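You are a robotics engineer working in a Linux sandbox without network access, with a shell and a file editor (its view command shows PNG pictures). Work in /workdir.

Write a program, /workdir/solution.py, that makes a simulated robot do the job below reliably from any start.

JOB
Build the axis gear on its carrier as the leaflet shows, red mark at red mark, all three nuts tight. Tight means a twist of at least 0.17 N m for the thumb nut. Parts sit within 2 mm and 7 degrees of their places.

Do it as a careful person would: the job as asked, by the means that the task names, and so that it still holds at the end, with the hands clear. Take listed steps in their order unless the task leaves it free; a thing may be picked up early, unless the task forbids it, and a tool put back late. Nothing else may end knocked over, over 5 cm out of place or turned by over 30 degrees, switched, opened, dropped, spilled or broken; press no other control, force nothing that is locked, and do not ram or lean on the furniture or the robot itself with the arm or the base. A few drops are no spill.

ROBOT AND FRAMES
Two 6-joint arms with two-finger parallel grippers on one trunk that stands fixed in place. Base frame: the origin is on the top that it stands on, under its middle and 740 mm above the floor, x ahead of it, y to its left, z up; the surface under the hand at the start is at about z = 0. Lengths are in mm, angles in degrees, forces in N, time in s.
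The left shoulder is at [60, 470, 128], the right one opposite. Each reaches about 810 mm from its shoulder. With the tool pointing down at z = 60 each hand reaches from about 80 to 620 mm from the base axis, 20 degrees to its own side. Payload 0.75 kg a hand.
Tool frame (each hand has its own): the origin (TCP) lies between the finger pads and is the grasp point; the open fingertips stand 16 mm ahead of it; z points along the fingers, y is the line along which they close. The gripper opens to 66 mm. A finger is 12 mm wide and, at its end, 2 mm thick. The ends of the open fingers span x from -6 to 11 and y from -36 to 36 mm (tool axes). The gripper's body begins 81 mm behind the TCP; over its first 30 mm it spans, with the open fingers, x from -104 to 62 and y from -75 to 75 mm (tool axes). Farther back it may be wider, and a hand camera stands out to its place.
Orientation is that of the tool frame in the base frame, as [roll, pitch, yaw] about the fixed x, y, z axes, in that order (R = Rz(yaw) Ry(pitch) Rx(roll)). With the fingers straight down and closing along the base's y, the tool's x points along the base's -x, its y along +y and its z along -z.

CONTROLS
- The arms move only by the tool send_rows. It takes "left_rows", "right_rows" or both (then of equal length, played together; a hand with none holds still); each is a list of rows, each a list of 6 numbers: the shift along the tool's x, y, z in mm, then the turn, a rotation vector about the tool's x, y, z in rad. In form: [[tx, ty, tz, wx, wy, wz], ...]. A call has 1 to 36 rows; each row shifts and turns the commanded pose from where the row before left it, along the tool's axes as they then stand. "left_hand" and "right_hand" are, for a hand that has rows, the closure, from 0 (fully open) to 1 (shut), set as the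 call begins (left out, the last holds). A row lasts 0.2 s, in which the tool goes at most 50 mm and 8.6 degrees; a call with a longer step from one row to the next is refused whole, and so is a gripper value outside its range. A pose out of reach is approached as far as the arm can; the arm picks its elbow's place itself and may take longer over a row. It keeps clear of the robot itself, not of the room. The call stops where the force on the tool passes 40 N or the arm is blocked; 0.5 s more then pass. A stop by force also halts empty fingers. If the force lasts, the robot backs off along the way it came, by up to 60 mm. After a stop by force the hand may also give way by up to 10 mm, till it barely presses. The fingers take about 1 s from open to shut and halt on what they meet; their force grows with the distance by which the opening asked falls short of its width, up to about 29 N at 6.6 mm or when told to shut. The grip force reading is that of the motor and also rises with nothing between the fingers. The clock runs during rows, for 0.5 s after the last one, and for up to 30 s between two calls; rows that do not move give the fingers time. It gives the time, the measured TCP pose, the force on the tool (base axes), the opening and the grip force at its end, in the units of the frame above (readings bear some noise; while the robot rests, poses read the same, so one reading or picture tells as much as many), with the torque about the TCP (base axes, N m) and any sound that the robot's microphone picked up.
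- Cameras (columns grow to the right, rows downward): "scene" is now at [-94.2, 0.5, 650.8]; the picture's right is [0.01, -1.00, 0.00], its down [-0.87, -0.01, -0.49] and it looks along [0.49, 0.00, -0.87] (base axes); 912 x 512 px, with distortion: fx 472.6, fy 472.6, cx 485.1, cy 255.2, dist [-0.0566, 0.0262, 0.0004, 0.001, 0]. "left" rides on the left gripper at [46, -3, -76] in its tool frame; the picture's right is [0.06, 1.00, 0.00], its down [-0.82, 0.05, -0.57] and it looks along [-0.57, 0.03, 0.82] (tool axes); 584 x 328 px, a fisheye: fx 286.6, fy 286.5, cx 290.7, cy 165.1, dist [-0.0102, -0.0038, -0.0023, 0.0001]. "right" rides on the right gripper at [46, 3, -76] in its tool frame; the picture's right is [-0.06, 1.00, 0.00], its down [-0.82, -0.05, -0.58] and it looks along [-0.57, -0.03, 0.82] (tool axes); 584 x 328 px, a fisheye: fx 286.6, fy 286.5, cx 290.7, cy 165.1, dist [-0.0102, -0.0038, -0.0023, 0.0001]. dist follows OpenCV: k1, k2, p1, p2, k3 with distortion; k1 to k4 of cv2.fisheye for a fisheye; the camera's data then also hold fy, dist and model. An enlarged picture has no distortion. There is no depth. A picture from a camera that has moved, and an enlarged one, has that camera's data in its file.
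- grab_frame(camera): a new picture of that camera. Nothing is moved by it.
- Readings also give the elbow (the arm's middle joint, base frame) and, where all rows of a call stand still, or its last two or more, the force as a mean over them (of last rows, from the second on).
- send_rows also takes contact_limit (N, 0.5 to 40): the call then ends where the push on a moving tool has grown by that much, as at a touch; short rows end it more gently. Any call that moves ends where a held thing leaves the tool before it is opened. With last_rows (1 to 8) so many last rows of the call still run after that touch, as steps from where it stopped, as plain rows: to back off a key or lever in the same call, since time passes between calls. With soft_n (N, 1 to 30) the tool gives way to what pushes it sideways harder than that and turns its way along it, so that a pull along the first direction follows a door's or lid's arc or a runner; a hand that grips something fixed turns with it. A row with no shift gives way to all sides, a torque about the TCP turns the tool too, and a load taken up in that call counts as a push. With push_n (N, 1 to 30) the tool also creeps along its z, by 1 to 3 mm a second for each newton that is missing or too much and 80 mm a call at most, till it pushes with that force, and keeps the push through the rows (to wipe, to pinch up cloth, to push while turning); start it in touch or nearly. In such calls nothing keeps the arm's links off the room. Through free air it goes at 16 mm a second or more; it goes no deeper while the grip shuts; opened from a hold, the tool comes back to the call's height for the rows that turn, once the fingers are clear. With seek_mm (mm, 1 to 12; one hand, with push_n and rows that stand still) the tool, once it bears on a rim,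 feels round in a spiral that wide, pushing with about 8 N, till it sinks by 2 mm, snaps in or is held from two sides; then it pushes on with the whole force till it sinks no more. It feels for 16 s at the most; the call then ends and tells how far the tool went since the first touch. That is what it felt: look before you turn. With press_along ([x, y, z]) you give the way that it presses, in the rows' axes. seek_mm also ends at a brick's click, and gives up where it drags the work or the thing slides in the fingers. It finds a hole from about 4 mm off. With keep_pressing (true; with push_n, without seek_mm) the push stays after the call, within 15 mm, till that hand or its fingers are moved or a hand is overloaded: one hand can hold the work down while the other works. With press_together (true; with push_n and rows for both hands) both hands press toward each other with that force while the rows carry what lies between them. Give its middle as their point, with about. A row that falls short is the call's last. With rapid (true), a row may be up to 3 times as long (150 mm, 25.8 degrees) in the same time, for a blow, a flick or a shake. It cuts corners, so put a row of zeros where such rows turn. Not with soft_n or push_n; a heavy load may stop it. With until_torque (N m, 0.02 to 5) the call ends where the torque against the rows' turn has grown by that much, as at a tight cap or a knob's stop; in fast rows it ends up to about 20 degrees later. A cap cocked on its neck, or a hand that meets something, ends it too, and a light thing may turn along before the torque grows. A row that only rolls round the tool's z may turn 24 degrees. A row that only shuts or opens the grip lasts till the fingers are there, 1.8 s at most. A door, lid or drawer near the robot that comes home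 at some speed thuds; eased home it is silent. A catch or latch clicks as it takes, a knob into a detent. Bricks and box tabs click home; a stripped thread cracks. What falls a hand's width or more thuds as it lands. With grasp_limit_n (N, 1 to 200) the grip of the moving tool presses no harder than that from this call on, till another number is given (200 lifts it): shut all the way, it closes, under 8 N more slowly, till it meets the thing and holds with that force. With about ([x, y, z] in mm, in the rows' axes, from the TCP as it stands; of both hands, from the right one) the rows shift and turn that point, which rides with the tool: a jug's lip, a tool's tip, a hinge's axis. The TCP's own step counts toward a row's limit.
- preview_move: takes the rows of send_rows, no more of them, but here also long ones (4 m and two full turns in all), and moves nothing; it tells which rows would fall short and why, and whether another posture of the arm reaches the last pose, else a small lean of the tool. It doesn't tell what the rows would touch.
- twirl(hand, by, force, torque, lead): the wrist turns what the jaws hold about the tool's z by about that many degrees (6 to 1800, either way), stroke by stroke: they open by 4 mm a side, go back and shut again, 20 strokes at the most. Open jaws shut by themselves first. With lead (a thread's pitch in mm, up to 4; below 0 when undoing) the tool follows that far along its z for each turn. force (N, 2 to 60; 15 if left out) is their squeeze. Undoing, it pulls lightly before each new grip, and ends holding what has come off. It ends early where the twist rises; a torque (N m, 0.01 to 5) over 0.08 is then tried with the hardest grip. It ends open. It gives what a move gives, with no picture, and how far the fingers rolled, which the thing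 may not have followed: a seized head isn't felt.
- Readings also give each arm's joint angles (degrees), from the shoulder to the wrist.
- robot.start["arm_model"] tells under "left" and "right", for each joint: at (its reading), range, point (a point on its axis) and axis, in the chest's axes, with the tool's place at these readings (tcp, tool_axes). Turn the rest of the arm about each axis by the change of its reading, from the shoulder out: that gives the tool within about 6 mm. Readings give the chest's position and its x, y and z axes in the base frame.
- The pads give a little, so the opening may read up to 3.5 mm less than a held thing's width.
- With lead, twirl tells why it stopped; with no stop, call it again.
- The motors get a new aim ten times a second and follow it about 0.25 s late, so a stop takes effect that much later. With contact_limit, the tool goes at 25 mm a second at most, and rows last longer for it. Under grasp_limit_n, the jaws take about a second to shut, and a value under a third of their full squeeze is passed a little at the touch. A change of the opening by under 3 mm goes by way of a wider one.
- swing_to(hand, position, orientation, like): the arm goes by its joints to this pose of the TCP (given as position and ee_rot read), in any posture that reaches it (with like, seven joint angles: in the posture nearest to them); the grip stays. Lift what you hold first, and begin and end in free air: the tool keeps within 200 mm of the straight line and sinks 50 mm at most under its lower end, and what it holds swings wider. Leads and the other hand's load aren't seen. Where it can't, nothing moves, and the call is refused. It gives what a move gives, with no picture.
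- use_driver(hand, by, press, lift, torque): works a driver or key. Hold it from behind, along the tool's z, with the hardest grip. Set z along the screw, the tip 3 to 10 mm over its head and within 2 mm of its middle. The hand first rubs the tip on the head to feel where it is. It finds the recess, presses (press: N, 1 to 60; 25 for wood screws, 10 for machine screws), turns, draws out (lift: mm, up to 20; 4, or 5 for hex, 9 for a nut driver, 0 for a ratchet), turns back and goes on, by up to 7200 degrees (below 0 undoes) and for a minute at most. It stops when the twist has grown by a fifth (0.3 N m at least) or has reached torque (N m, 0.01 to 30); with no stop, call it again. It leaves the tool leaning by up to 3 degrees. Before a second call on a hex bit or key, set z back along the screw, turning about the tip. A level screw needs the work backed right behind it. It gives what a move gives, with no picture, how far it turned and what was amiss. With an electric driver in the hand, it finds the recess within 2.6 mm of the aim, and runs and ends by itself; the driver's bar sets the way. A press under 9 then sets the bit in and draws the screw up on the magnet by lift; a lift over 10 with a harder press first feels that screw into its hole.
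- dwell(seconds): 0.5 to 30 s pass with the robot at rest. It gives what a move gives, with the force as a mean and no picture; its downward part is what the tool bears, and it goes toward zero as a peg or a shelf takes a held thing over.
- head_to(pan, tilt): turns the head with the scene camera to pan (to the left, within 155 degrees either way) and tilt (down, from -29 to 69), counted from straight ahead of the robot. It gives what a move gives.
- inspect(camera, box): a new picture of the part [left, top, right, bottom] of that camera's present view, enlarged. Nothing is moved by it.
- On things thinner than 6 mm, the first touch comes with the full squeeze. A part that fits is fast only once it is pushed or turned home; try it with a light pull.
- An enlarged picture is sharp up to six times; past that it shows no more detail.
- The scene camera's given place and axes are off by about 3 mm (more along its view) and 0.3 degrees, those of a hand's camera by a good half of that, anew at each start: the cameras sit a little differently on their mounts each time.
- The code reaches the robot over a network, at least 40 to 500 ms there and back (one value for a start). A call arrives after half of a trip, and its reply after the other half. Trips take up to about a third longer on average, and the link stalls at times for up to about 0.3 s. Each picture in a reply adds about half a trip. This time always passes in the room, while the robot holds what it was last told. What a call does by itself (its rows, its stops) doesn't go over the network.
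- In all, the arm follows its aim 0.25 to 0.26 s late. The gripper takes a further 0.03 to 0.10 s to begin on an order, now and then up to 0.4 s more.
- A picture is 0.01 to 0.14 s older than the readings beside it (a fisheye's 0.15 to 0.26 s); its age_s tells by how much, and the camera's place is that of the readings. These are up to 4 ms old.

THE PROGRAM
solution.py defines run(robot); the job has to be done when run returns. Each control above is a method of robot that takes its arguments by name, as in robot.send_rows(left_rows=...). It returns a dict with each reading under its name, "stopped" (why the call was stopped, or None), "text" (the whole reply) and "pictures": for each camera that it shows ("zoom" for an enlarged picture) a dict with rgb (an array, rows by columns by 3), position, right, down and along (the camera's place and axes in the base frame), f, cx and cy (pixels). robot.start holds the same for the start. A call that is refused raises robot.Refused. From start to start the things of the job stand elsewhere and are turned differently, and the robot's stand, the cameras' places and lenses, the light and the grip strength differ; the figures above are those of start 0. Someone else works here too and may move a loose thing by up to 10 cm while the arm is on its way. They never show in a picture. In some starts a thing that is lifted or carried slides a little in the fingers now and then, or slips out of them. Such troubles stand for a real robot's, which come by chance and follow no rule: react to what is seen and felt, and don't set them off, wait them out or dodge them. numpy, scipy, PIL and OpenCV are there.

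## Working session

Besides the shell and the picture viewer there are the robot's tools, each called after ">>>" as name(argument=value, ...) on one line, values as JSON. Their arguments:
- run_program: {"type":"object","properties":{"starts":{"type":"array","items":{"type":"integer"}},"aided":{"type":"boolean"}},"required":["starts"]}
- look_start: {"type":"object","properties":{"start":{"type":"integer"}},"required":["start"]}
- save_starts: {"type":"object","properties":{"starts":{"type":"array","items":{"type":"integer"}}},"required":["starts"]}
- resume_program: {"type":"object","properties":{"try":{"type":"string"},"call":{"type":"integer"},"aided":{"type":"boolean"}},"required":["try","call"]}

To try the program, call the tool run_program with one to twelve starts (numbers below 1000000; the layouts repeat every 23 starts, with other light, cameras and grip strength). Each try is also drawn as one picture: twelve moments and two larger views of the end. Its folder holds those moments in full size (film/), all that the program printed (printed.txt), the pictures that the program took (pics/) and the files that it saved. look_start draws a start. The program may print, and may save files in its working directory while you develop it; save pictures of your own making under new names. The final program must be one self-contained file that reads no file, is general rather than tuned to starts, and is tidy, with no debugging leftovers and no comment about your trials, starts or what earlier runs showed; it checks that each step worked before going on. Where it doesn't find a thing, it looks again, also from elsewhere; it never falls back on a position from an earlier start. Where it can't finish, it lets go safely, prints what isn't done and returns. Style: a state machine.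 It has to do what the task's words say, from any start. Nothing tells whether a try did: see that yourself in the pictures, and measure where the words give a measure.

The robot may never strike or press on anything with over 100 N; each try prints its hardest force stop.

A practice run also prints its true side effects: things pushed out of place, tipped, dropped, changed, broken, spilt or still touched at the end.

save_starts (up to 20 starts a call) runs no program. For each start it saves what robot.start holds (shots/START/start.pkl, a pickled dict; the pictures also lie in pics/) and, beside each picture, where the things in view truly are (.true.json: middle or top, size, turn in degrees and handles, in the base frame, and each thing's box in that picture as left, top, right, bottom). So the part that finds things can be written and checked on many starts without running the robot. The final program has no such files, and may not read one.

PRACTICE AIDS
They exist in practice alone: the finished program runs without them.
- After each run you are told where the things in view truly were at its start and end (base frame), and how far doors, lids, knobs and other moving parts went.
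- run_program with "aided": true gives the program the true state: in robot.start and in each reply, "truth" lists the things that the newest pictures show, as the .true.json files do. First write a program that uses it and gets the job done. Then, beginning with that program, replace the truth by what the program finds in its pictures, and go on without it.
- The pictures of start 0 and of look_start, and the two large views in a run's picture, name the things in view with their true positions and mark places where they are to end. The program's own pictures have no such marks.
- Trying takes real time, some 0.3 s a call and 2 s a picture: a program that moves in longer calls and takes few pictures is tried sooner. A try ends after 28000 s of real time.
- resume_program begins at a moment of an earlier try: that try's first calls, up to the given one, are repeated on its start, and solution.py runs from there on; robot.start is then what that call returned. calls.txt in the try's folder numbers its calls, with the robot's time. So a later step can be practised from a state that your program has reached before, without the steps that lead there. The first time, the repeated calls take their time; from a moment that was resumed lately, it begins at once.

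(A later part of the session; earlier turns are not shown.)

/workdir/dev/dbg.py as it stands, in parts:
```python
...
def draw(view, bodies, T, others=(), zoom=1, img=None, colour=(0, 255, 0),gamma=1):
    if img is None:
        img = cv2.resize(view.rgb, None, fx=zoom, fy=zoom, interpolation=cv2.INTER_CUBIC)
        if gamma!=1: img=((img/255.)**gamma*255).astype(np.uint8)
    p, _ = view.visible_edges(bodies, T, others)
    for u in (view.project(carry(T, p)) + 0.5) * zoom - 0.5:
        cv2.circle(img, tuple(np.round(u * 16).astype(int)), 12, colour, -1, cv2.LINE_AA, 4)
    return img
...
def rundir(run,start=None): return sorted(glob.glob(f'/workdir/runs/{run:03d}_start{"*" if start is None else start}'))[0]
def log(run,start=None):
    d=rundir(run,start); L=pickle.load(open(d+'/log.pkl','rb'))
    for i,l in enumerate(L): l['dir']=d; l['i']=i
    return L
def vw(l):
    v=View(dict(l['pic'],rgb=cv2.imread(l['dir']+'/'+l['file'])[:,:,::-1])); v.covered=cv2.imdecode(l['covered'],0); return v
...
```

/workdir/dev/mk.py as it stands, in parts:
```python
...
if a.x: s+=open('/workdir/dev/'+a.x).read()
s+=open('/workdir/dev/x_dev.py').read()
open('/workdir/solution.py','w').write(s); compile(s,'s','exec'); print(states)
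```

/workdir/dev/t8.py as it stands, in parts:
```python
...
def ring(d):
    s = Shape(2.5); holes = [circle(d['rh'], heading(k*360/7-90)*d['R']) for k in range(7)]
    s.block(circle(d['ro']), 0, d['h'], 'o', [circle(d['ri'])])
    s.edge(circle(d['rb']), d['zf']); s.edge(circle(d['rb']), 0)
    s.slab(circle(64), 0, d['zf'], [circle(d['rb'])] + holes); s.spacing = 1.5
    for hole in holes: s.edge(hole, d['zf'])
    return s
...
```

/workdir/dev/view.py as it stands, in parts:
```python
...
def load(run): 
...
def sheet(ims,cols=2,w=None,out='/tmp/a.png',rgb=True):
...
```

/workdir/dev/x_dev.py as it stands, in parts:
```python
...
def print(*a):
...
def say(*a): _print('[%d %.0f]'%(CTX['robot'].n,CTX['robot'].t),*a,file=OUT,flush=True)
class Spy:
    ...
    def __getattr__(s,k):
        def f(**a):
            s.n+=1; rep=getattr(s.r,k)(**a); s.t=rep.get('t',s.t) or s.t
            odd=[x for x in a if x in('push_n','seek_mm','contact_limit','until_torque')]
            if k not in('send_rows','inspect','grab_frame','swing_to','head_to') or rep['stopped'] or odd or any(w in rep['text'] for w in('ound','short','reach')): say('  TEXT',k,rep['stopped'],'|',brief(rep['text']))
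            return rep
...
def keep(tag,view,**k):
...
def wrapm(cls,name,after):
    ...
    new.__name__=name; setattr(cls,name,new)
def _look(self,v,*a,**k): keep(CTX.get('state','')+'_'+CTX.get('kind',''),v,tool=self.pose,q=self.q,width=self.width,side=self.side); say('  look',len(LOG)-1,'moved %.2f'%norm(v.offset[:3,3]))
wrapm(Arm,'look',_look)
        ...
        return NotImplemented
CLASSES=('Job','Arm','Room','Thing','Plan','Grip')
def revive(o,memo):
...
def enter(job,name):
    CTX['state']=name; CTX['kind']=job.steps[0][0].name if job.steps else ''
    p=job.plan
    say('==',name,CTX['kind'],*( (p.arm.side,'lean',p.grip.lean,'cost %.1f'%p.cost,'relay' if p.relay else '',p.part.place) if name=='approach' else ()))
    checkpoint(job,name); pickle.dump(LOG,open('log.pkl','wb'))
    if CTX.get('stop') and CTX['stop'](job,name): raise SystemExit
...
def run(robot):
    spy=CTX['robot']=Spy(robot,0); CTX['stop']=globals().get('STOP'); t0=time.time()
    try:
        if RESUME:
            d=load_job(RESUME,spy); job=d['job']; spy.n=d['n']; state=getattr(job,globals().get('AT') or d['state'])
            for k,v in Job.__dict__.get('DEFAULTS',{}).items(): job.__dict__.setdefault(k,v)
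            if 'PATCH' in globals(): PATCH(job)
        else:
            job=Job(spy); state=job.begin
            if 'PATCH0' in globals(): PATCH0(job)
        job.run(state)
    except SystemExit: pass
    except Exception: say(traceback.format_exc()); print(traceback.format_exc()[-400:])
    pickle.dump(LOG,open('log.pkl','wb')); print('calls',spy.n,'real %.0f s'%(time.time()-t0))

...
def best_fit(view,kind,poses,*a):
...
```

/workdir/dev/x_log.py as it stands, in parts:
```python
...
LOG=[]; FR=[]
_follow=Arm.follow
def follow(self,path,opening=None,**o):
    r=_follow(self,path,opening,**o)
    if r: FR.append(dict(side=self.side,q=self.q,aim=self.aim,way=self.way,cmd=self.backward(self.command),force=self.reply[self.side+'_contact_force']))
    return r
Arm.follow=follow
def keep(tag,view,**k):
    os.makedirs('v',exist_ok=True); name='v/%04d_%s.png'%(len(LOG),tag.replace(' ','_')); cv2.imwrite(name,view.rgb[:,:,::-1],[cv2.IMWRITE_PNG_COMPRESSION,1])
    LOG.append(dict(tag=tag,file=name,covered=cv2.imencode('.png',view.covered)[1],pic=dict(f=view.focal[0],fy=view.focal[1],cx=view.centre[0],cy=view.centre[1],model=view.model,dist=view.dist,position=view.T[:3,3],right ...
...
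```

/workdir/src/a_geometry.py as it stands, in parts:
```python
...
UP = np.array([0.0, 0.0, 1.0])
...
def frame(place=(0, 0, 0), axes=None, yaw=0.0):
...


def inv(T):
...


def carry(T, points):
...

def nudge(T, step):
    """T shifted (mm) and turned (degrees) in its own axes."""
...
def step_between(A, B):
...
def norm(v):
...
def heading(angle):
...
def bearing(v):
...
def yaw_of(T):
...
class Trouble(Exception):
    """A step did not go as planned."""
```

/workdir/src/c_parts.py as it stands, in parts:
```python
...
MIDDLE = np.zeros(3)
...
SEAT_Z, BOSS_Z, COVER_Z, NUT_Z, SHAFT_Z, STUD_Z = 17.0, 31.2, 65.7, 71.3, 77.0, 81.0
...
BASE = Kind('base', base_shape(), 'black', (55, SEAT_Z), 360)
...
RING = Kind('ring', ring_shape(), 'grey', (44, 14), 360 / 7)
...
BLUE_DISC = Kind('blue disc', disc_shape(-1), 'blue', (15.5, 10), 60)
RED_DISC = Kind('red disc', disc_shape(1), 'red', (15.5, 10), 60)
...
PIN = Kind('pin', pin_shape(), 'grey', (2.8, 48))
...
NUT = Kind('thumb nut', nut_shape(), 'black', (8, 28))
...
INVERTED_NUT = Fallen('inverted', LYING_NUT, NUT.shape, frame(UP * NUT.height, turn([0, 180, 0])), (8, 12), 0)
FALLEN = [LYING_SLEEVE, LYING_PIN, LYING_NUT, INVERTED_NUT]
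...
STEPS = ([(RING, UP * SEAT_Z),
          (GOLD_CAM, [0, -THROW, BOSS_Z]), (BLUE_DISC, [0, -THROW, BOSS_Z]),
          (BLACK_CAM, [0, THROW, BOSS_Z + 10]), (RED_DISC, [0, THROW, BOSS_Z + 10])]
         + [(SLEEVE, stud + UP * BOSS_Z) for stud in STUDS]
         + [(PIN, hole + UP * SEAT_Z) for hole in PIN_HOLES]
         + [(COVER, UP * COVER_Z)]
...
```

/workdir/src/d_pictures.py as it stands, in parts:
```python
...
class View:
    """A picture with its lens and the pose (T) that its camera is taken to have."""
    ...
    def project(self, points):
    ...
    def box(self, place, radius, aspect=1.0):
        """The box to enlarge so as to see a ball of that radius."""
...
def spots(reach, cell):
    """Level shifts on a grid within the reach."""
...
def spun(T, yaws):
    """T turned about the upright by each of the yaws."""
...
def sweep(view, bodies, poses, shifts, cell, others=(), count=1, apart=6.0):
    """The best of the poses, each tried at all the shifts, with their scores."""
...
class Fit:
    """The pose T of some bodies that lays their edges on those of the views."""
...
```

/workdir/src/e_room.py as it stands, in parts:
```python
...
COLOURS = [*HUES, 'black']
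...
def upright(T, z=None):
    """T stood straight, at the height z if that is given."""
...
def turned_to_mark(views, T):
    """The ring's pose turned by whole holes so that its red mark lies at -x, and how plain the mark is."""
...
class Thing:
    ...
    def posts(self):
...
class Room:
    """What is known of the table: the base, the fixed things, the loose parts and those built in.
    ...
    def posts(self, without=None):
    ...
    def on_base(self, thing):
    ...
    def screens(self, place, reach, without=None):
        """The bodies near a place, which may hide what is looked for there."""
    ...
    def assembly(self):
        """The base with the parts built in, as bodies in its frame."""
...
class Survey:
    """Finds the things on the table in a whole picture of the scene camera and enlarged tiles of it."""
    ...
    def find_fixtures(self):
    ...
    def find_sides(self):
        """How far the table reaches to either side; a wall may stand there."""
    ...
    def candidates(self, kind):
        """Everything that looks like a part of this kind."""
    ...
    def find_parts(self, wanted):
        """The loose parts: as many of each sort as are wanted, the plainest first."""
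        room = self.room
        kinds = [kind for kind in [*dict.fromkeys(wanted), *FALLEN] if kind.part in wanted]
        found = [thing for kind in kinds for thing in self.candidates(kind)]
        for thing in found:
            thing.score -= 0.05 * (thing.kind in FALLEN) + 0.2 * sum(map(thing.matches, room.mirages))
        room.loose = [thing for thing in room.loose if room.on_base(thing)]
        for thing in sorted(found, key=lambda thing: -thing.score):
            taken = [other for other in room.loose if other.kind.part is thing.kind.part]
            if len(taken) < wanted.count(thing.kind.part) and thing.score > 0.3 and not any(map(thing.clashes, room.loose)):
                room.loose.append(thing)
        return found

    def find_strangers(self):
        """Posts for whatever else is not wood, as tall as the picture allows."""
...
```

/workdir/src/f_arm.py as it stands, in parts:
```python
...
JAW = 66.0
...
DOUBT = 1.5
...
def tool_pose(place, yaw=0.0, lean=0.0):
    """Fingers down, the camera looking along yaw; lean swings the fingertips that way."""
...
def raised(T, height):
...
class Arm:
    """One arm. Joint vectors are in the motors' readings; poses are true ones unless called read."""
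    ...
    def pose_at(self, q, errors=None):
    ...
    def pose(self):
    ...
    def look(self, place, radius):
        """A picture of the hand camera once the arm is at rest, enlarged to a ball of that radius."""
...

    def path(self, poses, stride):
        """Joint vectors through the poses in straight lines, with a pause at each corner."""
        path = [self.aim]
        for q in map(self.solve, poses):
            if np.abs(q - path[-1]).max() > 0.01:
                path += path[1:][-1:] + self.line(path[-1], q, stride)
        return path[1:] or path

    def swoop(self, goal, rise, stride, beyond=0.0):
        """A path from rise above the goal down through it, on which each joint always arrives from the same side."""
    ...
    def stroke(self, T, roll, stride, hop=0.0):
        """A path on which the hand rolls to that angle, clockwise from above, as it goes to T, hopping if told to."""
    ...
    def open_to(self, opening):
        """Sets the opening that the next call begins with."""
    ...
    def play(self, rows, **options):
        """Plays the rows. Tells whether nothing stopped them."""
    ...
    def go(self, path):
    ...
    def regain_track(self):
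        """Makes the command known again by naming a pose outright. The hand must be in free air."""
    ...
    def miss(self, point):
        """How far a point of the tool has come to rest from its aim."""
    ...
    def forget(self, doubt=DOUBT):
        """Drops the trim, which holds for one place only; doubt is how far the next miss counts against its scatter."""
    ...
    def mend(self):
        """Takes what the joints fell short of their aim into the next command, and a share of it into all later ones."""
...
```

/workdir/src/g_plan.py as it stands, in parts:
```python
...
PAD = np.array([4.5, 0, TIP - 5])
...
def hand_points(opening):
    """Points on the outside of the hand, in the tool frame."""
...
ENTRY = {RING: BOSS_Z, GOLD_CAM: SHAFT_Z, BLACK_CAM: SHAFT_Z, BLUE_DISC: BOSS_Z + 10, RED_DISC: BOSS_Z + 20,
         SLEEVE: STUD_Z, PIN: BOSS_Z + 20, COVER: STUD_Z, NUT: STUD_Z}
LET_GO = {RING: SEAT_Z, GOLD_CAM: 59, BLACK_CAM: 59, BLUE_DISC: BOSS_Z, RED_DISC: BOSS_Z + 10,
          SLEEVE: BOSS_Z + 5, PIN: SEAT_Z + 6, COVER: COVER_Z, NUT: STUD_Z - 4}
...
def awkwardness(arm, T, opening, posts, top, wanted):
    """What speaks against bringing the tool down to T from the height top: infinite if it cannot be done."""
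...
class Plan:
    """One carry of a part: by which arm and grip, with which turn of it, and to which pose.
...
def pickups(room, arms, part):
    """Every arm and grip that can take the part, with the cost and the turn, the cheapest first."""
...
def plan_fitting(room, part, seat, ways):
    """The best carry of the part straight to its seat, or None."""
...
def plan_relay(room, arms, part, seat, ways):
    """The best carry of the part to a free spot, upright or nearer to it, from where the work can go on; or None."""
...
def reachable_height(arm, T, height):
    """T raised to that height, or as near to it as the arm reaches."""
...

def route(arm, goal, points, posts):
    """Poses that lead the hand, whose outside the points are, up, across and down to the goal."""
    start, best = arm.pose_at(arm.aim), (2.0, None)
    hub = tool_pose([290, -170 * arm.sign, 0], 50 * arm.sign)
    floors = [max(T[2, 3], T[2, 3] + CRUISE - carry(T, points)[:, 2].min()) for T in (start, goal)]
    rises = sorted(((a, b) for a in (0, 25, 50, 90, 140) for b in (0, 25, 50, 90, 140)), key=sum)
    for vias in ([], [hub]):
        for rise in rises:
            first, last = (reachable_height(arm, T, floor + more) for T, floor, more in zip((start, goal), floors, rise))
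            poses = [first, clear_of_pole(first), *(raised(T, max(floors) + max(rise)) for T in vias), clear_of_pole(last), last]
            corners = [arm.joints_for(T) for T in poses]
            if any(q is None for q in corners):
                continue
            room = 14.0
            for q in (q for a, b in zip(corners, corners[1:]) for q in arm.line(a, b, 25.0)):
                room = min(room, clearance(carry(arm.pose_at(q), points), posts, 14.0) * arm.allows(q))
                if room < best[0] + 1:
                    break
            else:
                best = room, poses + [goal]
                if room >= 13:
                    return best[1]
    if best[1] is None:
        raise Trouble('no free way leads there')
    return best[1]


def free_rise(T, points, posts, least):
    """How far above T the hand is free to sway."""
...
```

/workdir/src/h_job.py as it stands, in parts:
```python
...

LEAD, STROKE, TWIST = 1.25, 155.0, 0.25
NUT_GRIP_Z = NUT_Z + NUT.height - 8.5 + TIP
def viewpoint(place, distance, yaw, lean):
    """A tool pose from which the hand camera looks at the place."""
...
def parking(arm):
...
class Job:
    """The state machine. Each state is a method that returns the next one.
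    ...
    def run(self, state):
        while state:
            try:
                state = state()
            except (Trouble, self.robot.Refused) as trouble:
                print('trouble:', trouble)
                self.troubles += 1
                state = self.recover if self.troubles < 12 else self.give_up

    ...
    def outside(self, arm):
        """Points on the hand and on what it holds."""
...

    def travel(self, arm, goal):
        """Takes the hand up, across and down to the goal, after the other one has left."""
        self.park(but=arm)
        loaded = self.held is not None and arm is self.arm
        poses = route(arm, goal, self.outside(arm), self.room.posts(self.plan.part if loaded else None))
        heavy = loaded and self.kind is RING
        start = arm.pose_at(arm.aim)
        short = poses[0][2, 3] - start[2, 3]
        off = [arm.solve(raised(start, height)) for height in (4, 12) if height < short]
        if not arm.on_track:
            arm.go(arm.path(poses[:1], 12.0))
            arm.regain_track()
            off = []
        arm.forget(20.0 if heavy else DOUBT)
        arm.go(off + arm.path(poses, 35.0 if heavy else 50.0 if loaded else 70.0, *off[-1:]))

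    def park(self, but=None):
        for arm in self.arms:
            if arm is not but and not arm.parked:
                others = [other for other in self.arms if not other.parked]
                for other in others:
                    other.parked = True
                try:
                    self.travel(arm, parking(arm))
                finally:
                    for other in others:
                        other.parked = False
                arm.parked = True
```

```bash
cd /workdir; python - <<'E'
def sub(f,a,b):
    s=open(f).read(); assert s.count(a)==1,(f,a,s.count(a)); open(f,'w').write(s.replace(a,b))
sub('src/f_arm.py','''    def path(self, poses, stride):
        """Joint vectors through the poses in straight lines, with a pause at each corner."""
        path = [self.aim]
''','''    def path(self, poses, stride, start=None):
        """Joint vectors through the poses in straight lines, with a pause at each corner."""
        path = [self.aim if start is None else start]
''')
sub('src/g_plan.py','''def route(arm, goal, points, posts):''','''def route(arm, start, goal, points, posts):''')
sub('src/g_plan.py','''    start, best = arm.pose_at(arm.aim), (2.0, None)
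''','''    best = (2.0, None)
''')
sub('src/e_room.py',"0.2 * sum(map","0.12 * sum(map")
s=open('src/h_job.py').read()
s=s[:s.index('    def travel(')]+'''    def travel(self, arm, goal):
        """Takes the hand up, across and down to the goal. A part is eased off its place first."""
        loaded = self.held is not None and arm is self.arm
        start = arm.pose_at(arm.aim)
        ease = (45 if norm(start[:2, 3] - self.room.base.place[:2]) < 90 else 12) * loaded + 20 * (not arm.on_track)
        start = reachable_height(arm, start, start[2, 3] + ease)
        poses = route(arm, start, goal, self.outside(arm), self.room.posts(self.plan.part if loaded else None))
        first = arm.path([start], 8.0) if ease else []
        if not arm.on_track:
            arm.go(first or [arm.aim])
            arm.regain_track()
            first = []
        heavy = loaded and self.kind is RING
        arm.forget(20.0 if heavy else DOUBT)
        arm.go(first + arm.path(poses, 35.0 if heavy else 50.0 if loaded else 70.0, *first[-1:]))

    def park(self, but=None):
        for arm in self.arms:
            if arm is not but and not arm.parked:
                self.travel(arm, parking(arm))
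                arm.parked = True

    def settle(self, goal, rise, point, tolerance):
        """Comes down on the goal, and again till the tool's point stops within the tolerance of it or meets something."""
        arm = self.arm
        for _ in range(3):
            arm.go(arm.swoop(goal, rise, max(8.0, rise / 5)))
            shift = arm.miss(point)
            if shift[2] > 2 and arm.push > 12:
                break
            arm.mend()
            if norm(shift) < tolerance:
                break

    # measuring

    def seat(self):
        """The pose of the present step's seat; the pins' seats go with the ring."""
        kind, place = self.steps[0]
        if kind is PIN:
            return self.room.built[0].T @ frame(place - UP * SEAT_Z)
        return self.room.base.T @ frame(place)

    def on_its_stud(self, part):
        return part.kind is NUT and norm(part.place[:2] - self.seat()[:2, 3]) < 3

    def grasp_pose(self):
        return self.plan.part.T @ self.plan.taking @ self.plan.grip.T

    def assembly_bodies(self):
        return [(shape, self.seen @ pose) for shape, pose in self.room.assembly()]

    def measure_assembly(self, view, T):
        """Finds the assembly in a view that also shows the part at T."""
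        fit = Fit([view], self.room.assembly(), self.seen, [2, 2, 1.5, 0.4, 0.4, 1], [(self.kind.shape, T)], (2, 1, 0.5, 0.25))
        self.seen = fit.T

    def find(self):
        """Measures the loose part with the hand camera. Tells whether it is there."""
        part, kind = self.plan.part, self.kind
        view = self.arm.look(part.middle, max(kind.radius, kind.height / 2) + 14)
        shifts = np.vstack([spots(10, 0.8) + UP * z for z in (-3, 0, 3, 7, 10)[:3 + 2 * (part.place[2] > 2)]])
        poses = spun(part.T, (0, -4, 4, -8, 8) if kind.period else [0])
        fit = best_fit(view, kind, poses, shifts, [3, 3, 2, 0.2, 0.2, 6], self.room.screens(part.place, 60, part))
        if fit.share > 0.4:
            part.T = upright(fit.T)
        if self.on_its_stud(part):
            self.measure_assembly(view, part.T)
        return fit.share > 0.4

    def study(self, others):
        """Measures the held part, which may have slid between the pads. Gives the view if the part is seen."""
        arm, kind = self.arm, self.kind
        T = arm.pose @ self.held
        view = arm.look(carry(T, UP * kind.height / 4), max(kind.radius + 12, 52))
        pivot, T = arm.pose @ frame(PAD), arm.pose @ self.held
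        poses = [nudge(pivot, [0, 0, 0, roll, pitch, 0]) @ inv(pivot) @ T for pitch in sorted(range(-15, 16, 3), key=abs)
                 for roll in ((0, -2, 2, -4, 4) if kind is RING else [0])]
        fit = best_fit(view, kind, poses, spots(12, 1)[:, :2] @ arm.pose[:3, [0, 2]].T, [2, 2, 2, 3, 3, 4], others)
        if fit.share > 0.3:
            self.held = inv(arm.pose) @ fit.T
            return view
        return None

    def take_aim(self):
        """Measures the held part and the assembly in one picture."""
        view = self.study(self.assembly_bodies())
        if view is None:
            raise Trouble(f'the {self.kind.name} is not seen in the hand')
        self.measure_assembly(view, self.arm.pose @ self.held)

    def tool_for(self, height, aside=MIDDLE):
        """The tool's pose that holds the part over its seat, with its underside at that height."""
        goal = inv(self.room.base.T) @ self.plan.goal
        goal[2, 3] = height
        T = frame(aside) @ self.seen @ goal
        if not self.kind.period:
            T = T @ frame(yaw=yaw_of(self.plan.grip.T @ self.held))
        return T @ inv(self.held)

    def find_at_seat(self):
        """The pose of the part that was let go on or over its seat, or None if it is not seen there."""
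        kind, base = self.kind, self.room.base.T
        view = self.arm.look(carry(self.plan.goal, UP * kind.height), max(kind.radius + 12, 52))
        seat = inv(base) @ self.plan.goal
        self.measure_assembly(view, self.seen @ seat)
        shifts = np.vstack([spots(3, 1) + UP * z for z in range(int(ENTRY[kind] - seat[2, 3]) + 3)])
        poses = spun(self.seen @ seat, (0, -3, 3, -6, 6, -10, 10) if kind.period else [0])
        fit = best_fit(view, kind, poses, shifts, [1, 1, 2, 1, 1, 4], self.assembly_bodies())
        T = fit.T
        if kind is RING:
            marked, plainness = turned_to_mark([view], T)
            T = marked if plainness > 0.3 else T
        return base @ inv(self.seen) @ T if fit.share > 0.42 else None

    # states

    def begin(self):
        for arm in self.arms[::-1]:
            arm.regain_track()
            arm.go(arm.path([parking(arm)], 70.0))
            arm.parked = True
        self.robot.head_to(pan=0, tilt=62)
        return self.survey

    def survey(self):
        """Finds the things on the table with the scene camera."""
        self.park()
        self.robot.dwell(seconds=0.5)
        whole = View(self.robot.grab_frame(camera='scene')['pictures']['scene'])
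        boxes = [whole.box(place, 0.17 * norm(place - whole.T[:3, 3]), 1.78) for place in Survey.TILES]
        tiles = [View(self.robot.inspect(camera='scene', box=box)['pictures']['zoom']) for box in boxes]
        survey = Survey(self.room, whole, tiles)
        survey.find_sides()
        survey.find_fixtures()
        survey.find_parts([kind for kind, _ in self.steps])
        survey.find_strangers()
        for arm in self.arms:
            arm.wall = self.room.sides[arm.side]
        return self.calibrate

    def calibrate(self):
        """Shows the base to each hand camera from several sides, to learn where the hand truly is."""
        base = self.room.base
        for arm in [arm for arm in self.arms[::-1] if len(arm.sightings) < 2]:
            self.park(but=arm)
            out = bearing(base.place - arm.shoulder)
            for swing, lean in ((-65, 20), (-5, 5), (10, 28), (40, 10), (80, 25)):
                T = viewpoint(base.place + UP * 30, 135, out + swing * arm.sign, lean)
                if awkwardness(arm, T, JAW, self.room.posts(), 0, 30) < 12:
                    self.travel(arm, T)
                    view = arm.look(base.place + UP * 30, 125)
                    reach = 8 if arm.sightings else 36
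                    for _, start in sweep(view, BASE.body, spun(base.T, range(-6, 7, 3)), spots(reach, 2.5), 2.5):
                        fit = Fit([view], BASE.body, start, [9, 9, 9, 5, 5, 5], widths=(4, 3, 2, 1, 0.5, 0.25))
                        if fit.share > 0.4:
                            arm.calibrate(view, fit.T, base.T)
        return self.choose

    def choose(self):
        """Plans the next carry. A part that sits badly on the base comes first."""
        if not self.steps or self.troubles >= PATIENCE:
            return self.finish
        room, kind, seat = self.room, self.steps[0][0], self.seat()
        parts = [thing for thing in room.loose if thing.kind.part is kind]
        parts = [thing for thing in parts if room.on_base(thing)] or parts
        for part in sorted(parts, key=lambda thing: norm(thing.place - seat[:3, 3])):
            ways = pickups(room, self.arms, part)
            plans = [plan_fitting(room, part, seat, ways)]
            if (plans[0] is None or plans[0].cost > 14) and not self.on_its_stud(part):
                plans.append(plan_relay(room, self.arms, part, seat, ways))
            if any(plans):
                self.plan = min(filter(None, plans), key=lambda plan: plan.cost)
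                return self.approach
        raise Trouble(f'no {kind.name} can be taken')

    def approach(self):
        arm, part, grip, room = self.arm, self.plan.part, self.plan.grip, self.room
        self.park(but=arm)
        self.seen, self.tight = room.base.T, False
        arm.open_to(grip.opening)
        rise = free_rise(self.grasp_pose(), hand_points(grip.opening), room.posts(), grip.depth + 16)
        self.travel(arm, raised(self.grasp_pose(), rise))
        if not self.find():
            room.mirages.append(part)
            room.loose.remove(part)
            raise Trouble(f'the {part.kind.name} is not where it was')
        return self.grasp

    def grasp(self):
        arm, plan = self.arm, self.plan
        grip, part = plan.grip, plan.part
        rise = free_rise(self.grasp_pose(), hand_points(grip.opening), self.room.posts(), grip.depth + 10)
        self.settle(self.grasp_pose(), rise, PAD, 2.0)
        held = inv(arm.pose) @ part.T @ plan.taking
        held[1, 3] = inv(grip.T)[1, 3]
        arm.grip(0)
        if not -4.5 < arm.width - grip.width < 2:
            raise Trouble(f'the grip missed the {part.kind.name}')
        self.held = held
        return self.set_down if plan.rest else self.tighten if self.on_its_stud(part) else self.bring

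    def bring(self):
        goal = self.tool_for(ENTRY[self.kind])
        self.rise = free_rise(goal, self.outside(self.arm), self.room.posts(self.plan.part), 20)
        self.travel(self.arm, raised(goal, self.rise))
        self.at_seat = True
        self.take_aim()
        return self.insert

    def insert(self):
        """Lowers the part into its seat. Where it meets a rim, it is lifted and tried again a little aside."""
        arm, kind = self.arm, self.kind
        aside, aimed = MIDDLE, 0
        for attempt in range(10):
            if not aimed:
                self.settle(self.tool_for(ENTRY[kind] + 4), self.rise - 4, self.held[:3, 3], 1.5)
                self.take_aim()
                aside, aimed = MIDDLE, 3
            search = heading(137 * attempt) * 0.15 * attempt * (attempt > 1)
            arm.go(arm.swoop(self.tool_for(ENTRY[kind], aside + search), self.rise, 7.0, beyond=5))
            shift = arm.miss(self.held[:3, 3])
            if shift[2] > 2.5:
                aside, aimed = aside - 0.5 * (aside + shift) * [1, 1, 0], aimed - 1
                continue
            if kind is NUT:
                return self.tighten
            arm.go(arm.path([self.tool_for(LET_GO[kind] - 1, aside)], 6.0))
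            if arm.miss(self.held[:3, 3])[2] < 4:
                return self.release
            aimed = 0
        raise Trouble(f'the {kind.name} does not go in')

    def tighten(self):
        """Runs the nut down by strokes of the wrist till the twist rises, and tries the twist again with a new grip."""
        arm = self.arm
        self.held, self.at_seat = None, True
        over = self.seen @ tool_pose(np.r_[self.steps[0][1][:2], NUT_GRIP_Z])
        T, pause = raised(arm.pose_at(arm.aim), -1.5), 0
        for _ in range(12):
            arm.open_to(0)
            turning = [arm.aim] * pause + arm.stroke(raised(T, -LEAD), STROKE, 23.0)
            if not arm.follow(turning, until_torque=TWIST):
                return self.prove
            arm.open_to(30)
            arm.go([arm.aim] + arm.stroke(over, -STROKE, 23.0, hop=12))
            T, pause = over, 3
        raise Trouble('the thumb nut does not come tight')

    def prove(self):
        self.tight = True
        return self.release

    def release(self):
        arm = self.arm
        arm.grip(self.plan.grip.width + 7)
        self.held = None
        here = arm.pose_at(arm.aim)
        arm.forget()
        arm.go(arm.path([reachable_height(arm, here, max(125, here[2, 3] + 25))], 22.0))
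        return self.check

    def check(self):
        """Measures the part on its seat, from other sides too if need be. One that sits badly is taken again."""
        arm, room, part, goal = self.arm, self.room, self.plan.part, self.plan.goal
        self.at_seat = False
        top, out = carry(goal, UP * self.kind.height), bearing(goal[:3, 3] - arm.shoulder)
        T = self.find_at_seat()
        for side in (viewpoint(top, 125, out + swing, 15) for swing in (0, 60, -60)):
            if T is None and awkwardness(arm, side, JAW, room.posts(), 0, 30) < 20:
                self.travel(arm, side)
                T = self.find_at_seat()
        if T is None:
            room.loose.remove(part)
            raise Trouble(f'the {part.kind.name} is not on its seat')
        off = np.abs(step_between(goal, T))
        if norm(off[:2]) > 2 or off[2] > 2 or off[5] > YAW_PLAY.get(part.kind, 6.5) or (part.kind is NUT and not self.tight):
            print(f'trouble: the {part.kind.name} sits badly')
            part.T = upright(T)
            self.troubles += 1
            return self.choose
        part.T = upright(T, goal[2, 3])
        room.loose.remove(part)
        room.built.append(part)
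        self.steps.pop(0)
        self.troubles, room.mishaps = 0, []
        return self.choose

    def set_down(self):
        """Stands the part on the table, for the other hand or for a better grip."""
        arm, plan, room = self.arm, self.plan, self.room
        goal = plan.goal @ plan.grip.T
        rise = free_rise(goal, self.outside(arm), room.posts(plan.part), 22)
        self.travel(arm, raised(goal, rise))
        self.study([])
        if awkwardness(arm, plan.goal @ inv(self.held), plan.grip.opening, room.posts(plan.part), 0, 8) < np.inf:
            goal = plan.goal @ inv(self.held)
        arm.go(arm.swoop(goal, rise, 7.0, beyond=1.5))
        self.held = None
        arm.grip(plan.grip.opening)
        room.loose = [plan.rest if thing is plan.part else thing for thing in room.loose]
        arm.go(arm.path([raised(goal, rise + 6)], 12.0))
        return self.choose

    def recover(self):
        """Gets the hand empty and clear, and finds out how things stand."""
        plan, room = self.plan, self.room
        if room.base is None:
            return self.begin
        if plan is None:
            return self.survey
        room.mishaps.append((plan.arm, plan.grip))
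        if self.held is not None and plan.arm.width > plan.grip.width - 5:
            self.at_seat = False
            home = Plan(plan.arm, plan.part, plan.grip, plan.taking, plan.part.T @ plan.taking, 0, plan.part)
            self.plan = plan_relay(room, self.arms, plan.part, self.seat(), [(0, plan.arm, plan.grip, plan.taking)]) or home
            return self.set_down
        if self.at_seat:
            return self.release
        self.held = None
        plan.arm.grip(plan.grip.opening)
        return self.survey

    def let_go(self):
        """The last resort: sets down what is held right where the hand is, and rises."""
        if self.plan:
            arm = self.arm
            if self.held is not None:
                arm.play([[*(arm.read[2, :3] * -5), 0, 0, 0]] * 36, contact_limit=8)
            arm.grip(self.plan.grip.opening)
            arm.play([[*(arm.read[2, :3] * 10), 0, 0, 0]] * 6)

    def finish(self):
        self.park()


def run(robot):
    job = Job(robot)
    job.run(job.begin)
    if job.steps:
        print('not done:', ', '.join(kind.name for kind, _ in job.steps))
    else:
        print('done: all parts are seated and the nuts are tight')
'''
s=s.replace("state = self.recover if self.troubles < 12 else self.give_up","state = self.recover if self.troubles < PATIENCE + 4 else self.let_go if state != self.let_go else None")
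s=s.replace("LEAD, STROKE, TWIST","PATIENCE = 10\nYAW_PLAY = {RING: 1.3, BLUE_DISC: 3.0, RED_DISC: 3.0}\nLEAD, STROKE, TWIST")
open('src/h_job.py','w').write(s)
f='dev/x_dev.py'
sub(f,"'relay' if p.relay else '',p.part.place)","'relay %s'%p.rest.place if p.rest else '',p.part.kind.name,p.part.place)")
sub(f,"CLASSES=('Job'","""def _fs(self,T): say('  SEAT',self.kind.name,None if T is None else step_between(self.plan.goal,T))
wrapm(Job,'find_at_seat',_fs)
def _sv(self,r,room,whole,tiles):
    for v in [whole]+tiles: keep('survey',v)
wrapm(Survey,'__init__',_sv)
wrapm(Survey,'find_parts',lambda self,r,w:say('  FOUND',' | '.join('%s %.0f %.0f %.0f s%.2f'%(t.kind.name,*t.place,t.score) for t in self.room.loose),'|| rest',' '.join('%s %.2f'%(t.kind.name,t.score) for t in sorted(r,key=lambda t:-t.score) if not any(map(t.clashes,self.room.loose)))[:150]))
CLASSES=('Job'""")
sub(f,"if k not in('send_rows',","if k not in('dwell','send_rows',")
sub(f,"odd=[x for x in a if x in('push_n','seek_mm','contact_limit','until_torque')]","odd=[x for x in a if x in('push_n','seek_mm','contact_limit')]")
sub(f,",'moved %.2f'%norm(v.offset[:3,3]))",")")
sub(f,"print('calls',spy.n,'real %.0f s'%(time.time()-t0))","print('calls',spy.n,'real %.0f s'%(time.time()-t0),'left',len(job.steps))")
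open(f,'a').write('''
_follow=Arm.follow
def follow(arm,path,**k):
    ok=_follow(arm,path,**k)
    if CTX.get('state') in('tighten','prove'): say('   ','turn' if k else 'back','pos',arm.pose[:3,3],'d',arm.pose[:3,3]-arm.pose_at(path[-1])[:3,3],'q6 %.1f/%.1f'%(arm.q[5],path[-1][5]),'w',arm.width,'Fz',arm.push,'Tz',arm.reply[arm.side+'_torque'][2])
    return ok
Arm.follow=follow
''')
E
cat > dev/t20.py <<'E'
from dbg import *
import sys,time,os
def pics(run,start,first):
    d=rundir(run,start); out=[]
    for k in range(first,first+13):
        f=glob.glob(d+'/pics/%03d_*.png'%k)[0]; j=json.load(open(f[:-3]+'json')); j['rgb']=cv2.imread(f)[:,:,::-1]; out.append(View(j))
    return out
def rep(room,found): print('  ',' | '.join('%s %.0f %.0f s%.2f'%(t.kind.name,*t.place[:2],t.score) for t in room.loose if t.kind in FALLEN or t.kind is NUT or t.score<.6),'n',len(room.loose),'|| rest',' '.join('%s %.0f %.0f %.2f'%(t.kind.name,*t.place[:2],t.score) for t in sorted(found,key=lambda t:-t.score) if not any(map(t.clashes,room.loose)))[:200])
W=[k for k,_ in STEPS]
for a in sys.argv[1:]:
    room=Room(); t=time.time()
    if a=='x': V=pics(15,4,128)
    elif a[0]=='d': V=[vw(l) for l in log(15,int(a[1:])) if l['tag'].startswith('after')][:13]
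    else: V=[View(p) for p in pickle.load(open(f'/workdir/runs/009_start{a}/pics.pkl','rb'))]
    S=Survey(room,V[0],V[1:]); S.find_fixtures(); f=S.find_parts(W); S.find_strangers(); print(a,'%.0fs'%(time.time()-t)); rep(room,f)
    pickle.dump(([(t.kind.name,t.T) for t in [room.base]],[(t.kind.name,t.T) for t in room.fixtures],[(t.kind.name,t.T) for t in room.loose],room.strangers),open(f'/tmp/room_{a}.pkl','wb'))
E
cd dev; python mk.py; (python t20.py x d2 0 > /tmp/o1 2>&1 & python t20.py d5 1 3 > /tmp/o2 2>&1; wait; cat /tmp/o1 /tmp/o2)
```

```text
['approach', 'begin', 'bring', 'calibrate', 'check', 'choose', 'finish', 'grasp', 'insert', 'let_go', 'prove', 'recover', 'release', 'set_down', 'survey', 'tighten']
x 38s
   thumb nut 250 -310 s0.80 | pin 580 -602 s0.48 | lying pin 650 -140 s0.45 n 13 || rest lying pin 605 -134 0.41
d2 33s
   thumb nut 123 -278 s0.78 | thumb nut 275 -331 s0.77 | inverted thumb nut 390 -146 s0.74 | lying sleeve 357 -349 s0.53 | lying pin 189 239 s0.52 n 19 || rest lying pin 653 -193 0.47 pin 568 -87 0.45 lying pin 656 291 0.41 lying pin 665 -603 0.41
0 30s
   thumb nut 352 -412 s0.79 | thumb nut 310 -446 s0.78 | thumb nut 387 -293 s0.76 n 19 || rest 
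d5 28s
   thumb nut 439 -300 s0.81 | inverted thumb nut 125 -95 s0.70 | inverted thumb nut 98 -269 s0.70 | lying sleeve 164 147 s0.60 | lying pin 140 -336 s0.51 | lying pin 316 276 s0.45 n 19 || rest pin 602 -105 0.45
1 31s
   thumb nut 473 -157 s0.81 | thumb nut 140 -104 s0.78 | thumb nut 364 -174 s0.63 n 19 || rest lying pin 635 -596 0.41 lying pin 627 -100 0.40
3 33s
   thumb nut 412 -386 s0.81 | thumb nut 253 -409 s0.80 | thumb nut 175 -337 s0.79 n 19 || rest lying pin 569 71 0.41 lying pin 634 164 0.41
```

```bash
cd /workdir/dev; cat > /tmp/t.py <<'E'
import sys; sys.argv=['x']; exec(open('t20.py').read())
ims=[]
for V,p in (([vw(l) for l in log(15,5) if l['tag'].startswith('after')][:13],[98,-269,10]),(pics(15,4,128),[120,19,10])):
    room=Room(); S=Survey(room,V[0],V[1:]); S.find_fixtures(); p=np.array(p,float); print(room.base.place)
    v=min(V[1:],key=lambda v:np.abs(v.project(p)/v.size-.5).max()); u=v.project(p); print(u)
    for kind in (NUT,INVERTED_NUT):
        c=[t for t in S.candidates(kind) if norm(t.place-p)<30]; print(kind.name,[(t.place.round(0),round(t.score,2)) for t in c])
        im=draw(v,kind.body,c[0].T,zoom=3) if c else cv2.resize(v.rgb,None,fx=3,fy=3)
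        ims.append(cv2.getRectSubPix(im,(300,300),tuple(map(float,u*3))))
    print([ (s[norm(s-p*[1,1,0])<3].shape[0]) for s in S.shares], [COLOURS[i] for i in np.unique(v.colours[int(u[1])-8:int(u[1])+8,int(u[0])-8:int(u[0])+8])], v.rgb[int(u[1]),int(u[0])],S.wood)
sheet(ims,4,300)
E
PYTHONPATH=. python /tmp/t.py
```

```text
Traceback (most recent call last):
  File "/tmp/t.py", line 1, in <module>
    import sys; sys.argv=['x']; exec(open('t20.py').read())
                                ~~~~^^^^^^^^^^^^^^^^^^^^^^^
  File "<string>", line 1, in <module>
  File "/workdir/dev/dbg.py", line 1, in <module>
    import pickle,glob,json,numpy as np,cv2
ModuleNotFoundError: No module named 'cv2'
```

View /tmp/a.png

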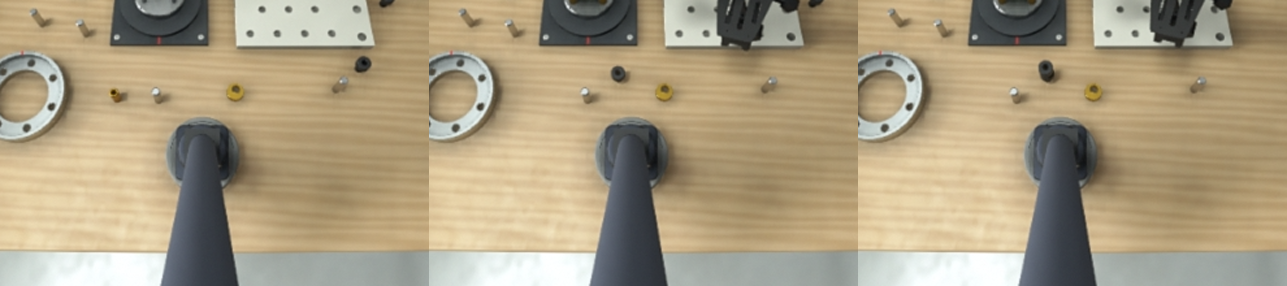

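```bash
cd /workdir/dev; cp /tmp/t.py tmp.py; python tmp.py
```

```text
[303.15  17.12   0.  ]
[164.05 307.82]
thumb nut [(array([  93., -263.,    0.]), np.float64(0.54)), (array([  94., -263.,    0.]), np.float64(0.53))]
inverted thumb nut [(array([  98., -269.,    0.]), np.float64(0.75)), (array([  98., -269.,    0.]), np.float64(0.75))]
[13, 0, 0, 0, 0, 0, 0, 0, 0, 0, 0, 0] ['wood', 'grey', 'black'] [38 37 32] [159. 139. 102.]
[254.04  69.27   0.  ]
[721.32 255.14]
thumb nut []
inverted thumb nut []
[0, 0, 13, 0, 0, 0, 0, 0, 0, 0, 0, 0] ['wood', 'grey', 'black'] [72 77 77] [170. 150. 111.]
```

View /tmp/a.png

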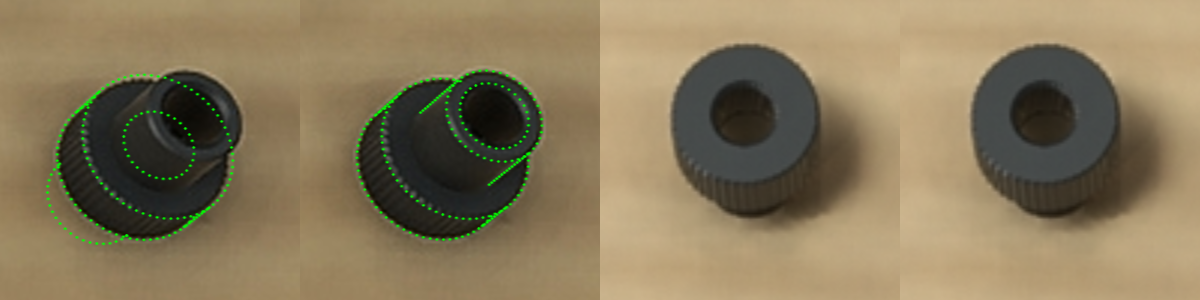

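```bash
cd /workdir; ls; ls dev src 2>/dev/null; wc -l src/* dev/src/* 2>/dev/null
```

```text
dev
pics
runs
shots
solution.py
src
start0
dev:
__pycache__
build.py
bundle.py
core.py
dbg.py
kin.py
lib.py
m0.py
mk.py
probe.py
room0.pkl
room1.pkl
room10.pkl
room11.pkl
room2.pkl
room3.pkl
room4.pkl
room5.pkl
room6.pkl
room7.pkl
room8.pkl
room9.pkl
t1.py
t10.py
t11.py
t12.py
t13.py
t14.py
t15.py
t16.py
t17.py
t18.py
t19.py
t2.py
t20.py
t3.py
t4.py
t5.py
t6.py
t7.py
t8.py
t9.py
tmp.py
view.py
x_dev.py
x_exp1.py
x_fr.py
x_log.py
x_parts.py
x_survey.py

src:
a_geometry.py
b_shapes.py
c_parts.py
d_pictures.py
e_room.py
f_arm.py
g_plan.py
h_job.py
   79 src/a_geometry.py
  115 src/b_shapes.py
  183 src/c_parts.py
  191 src/d_pictures.py
  239 src/e_room.py
  261 src/f_arm.py
  198 src/g_plan.py
  401 src/h_job.py
 1667 total
```

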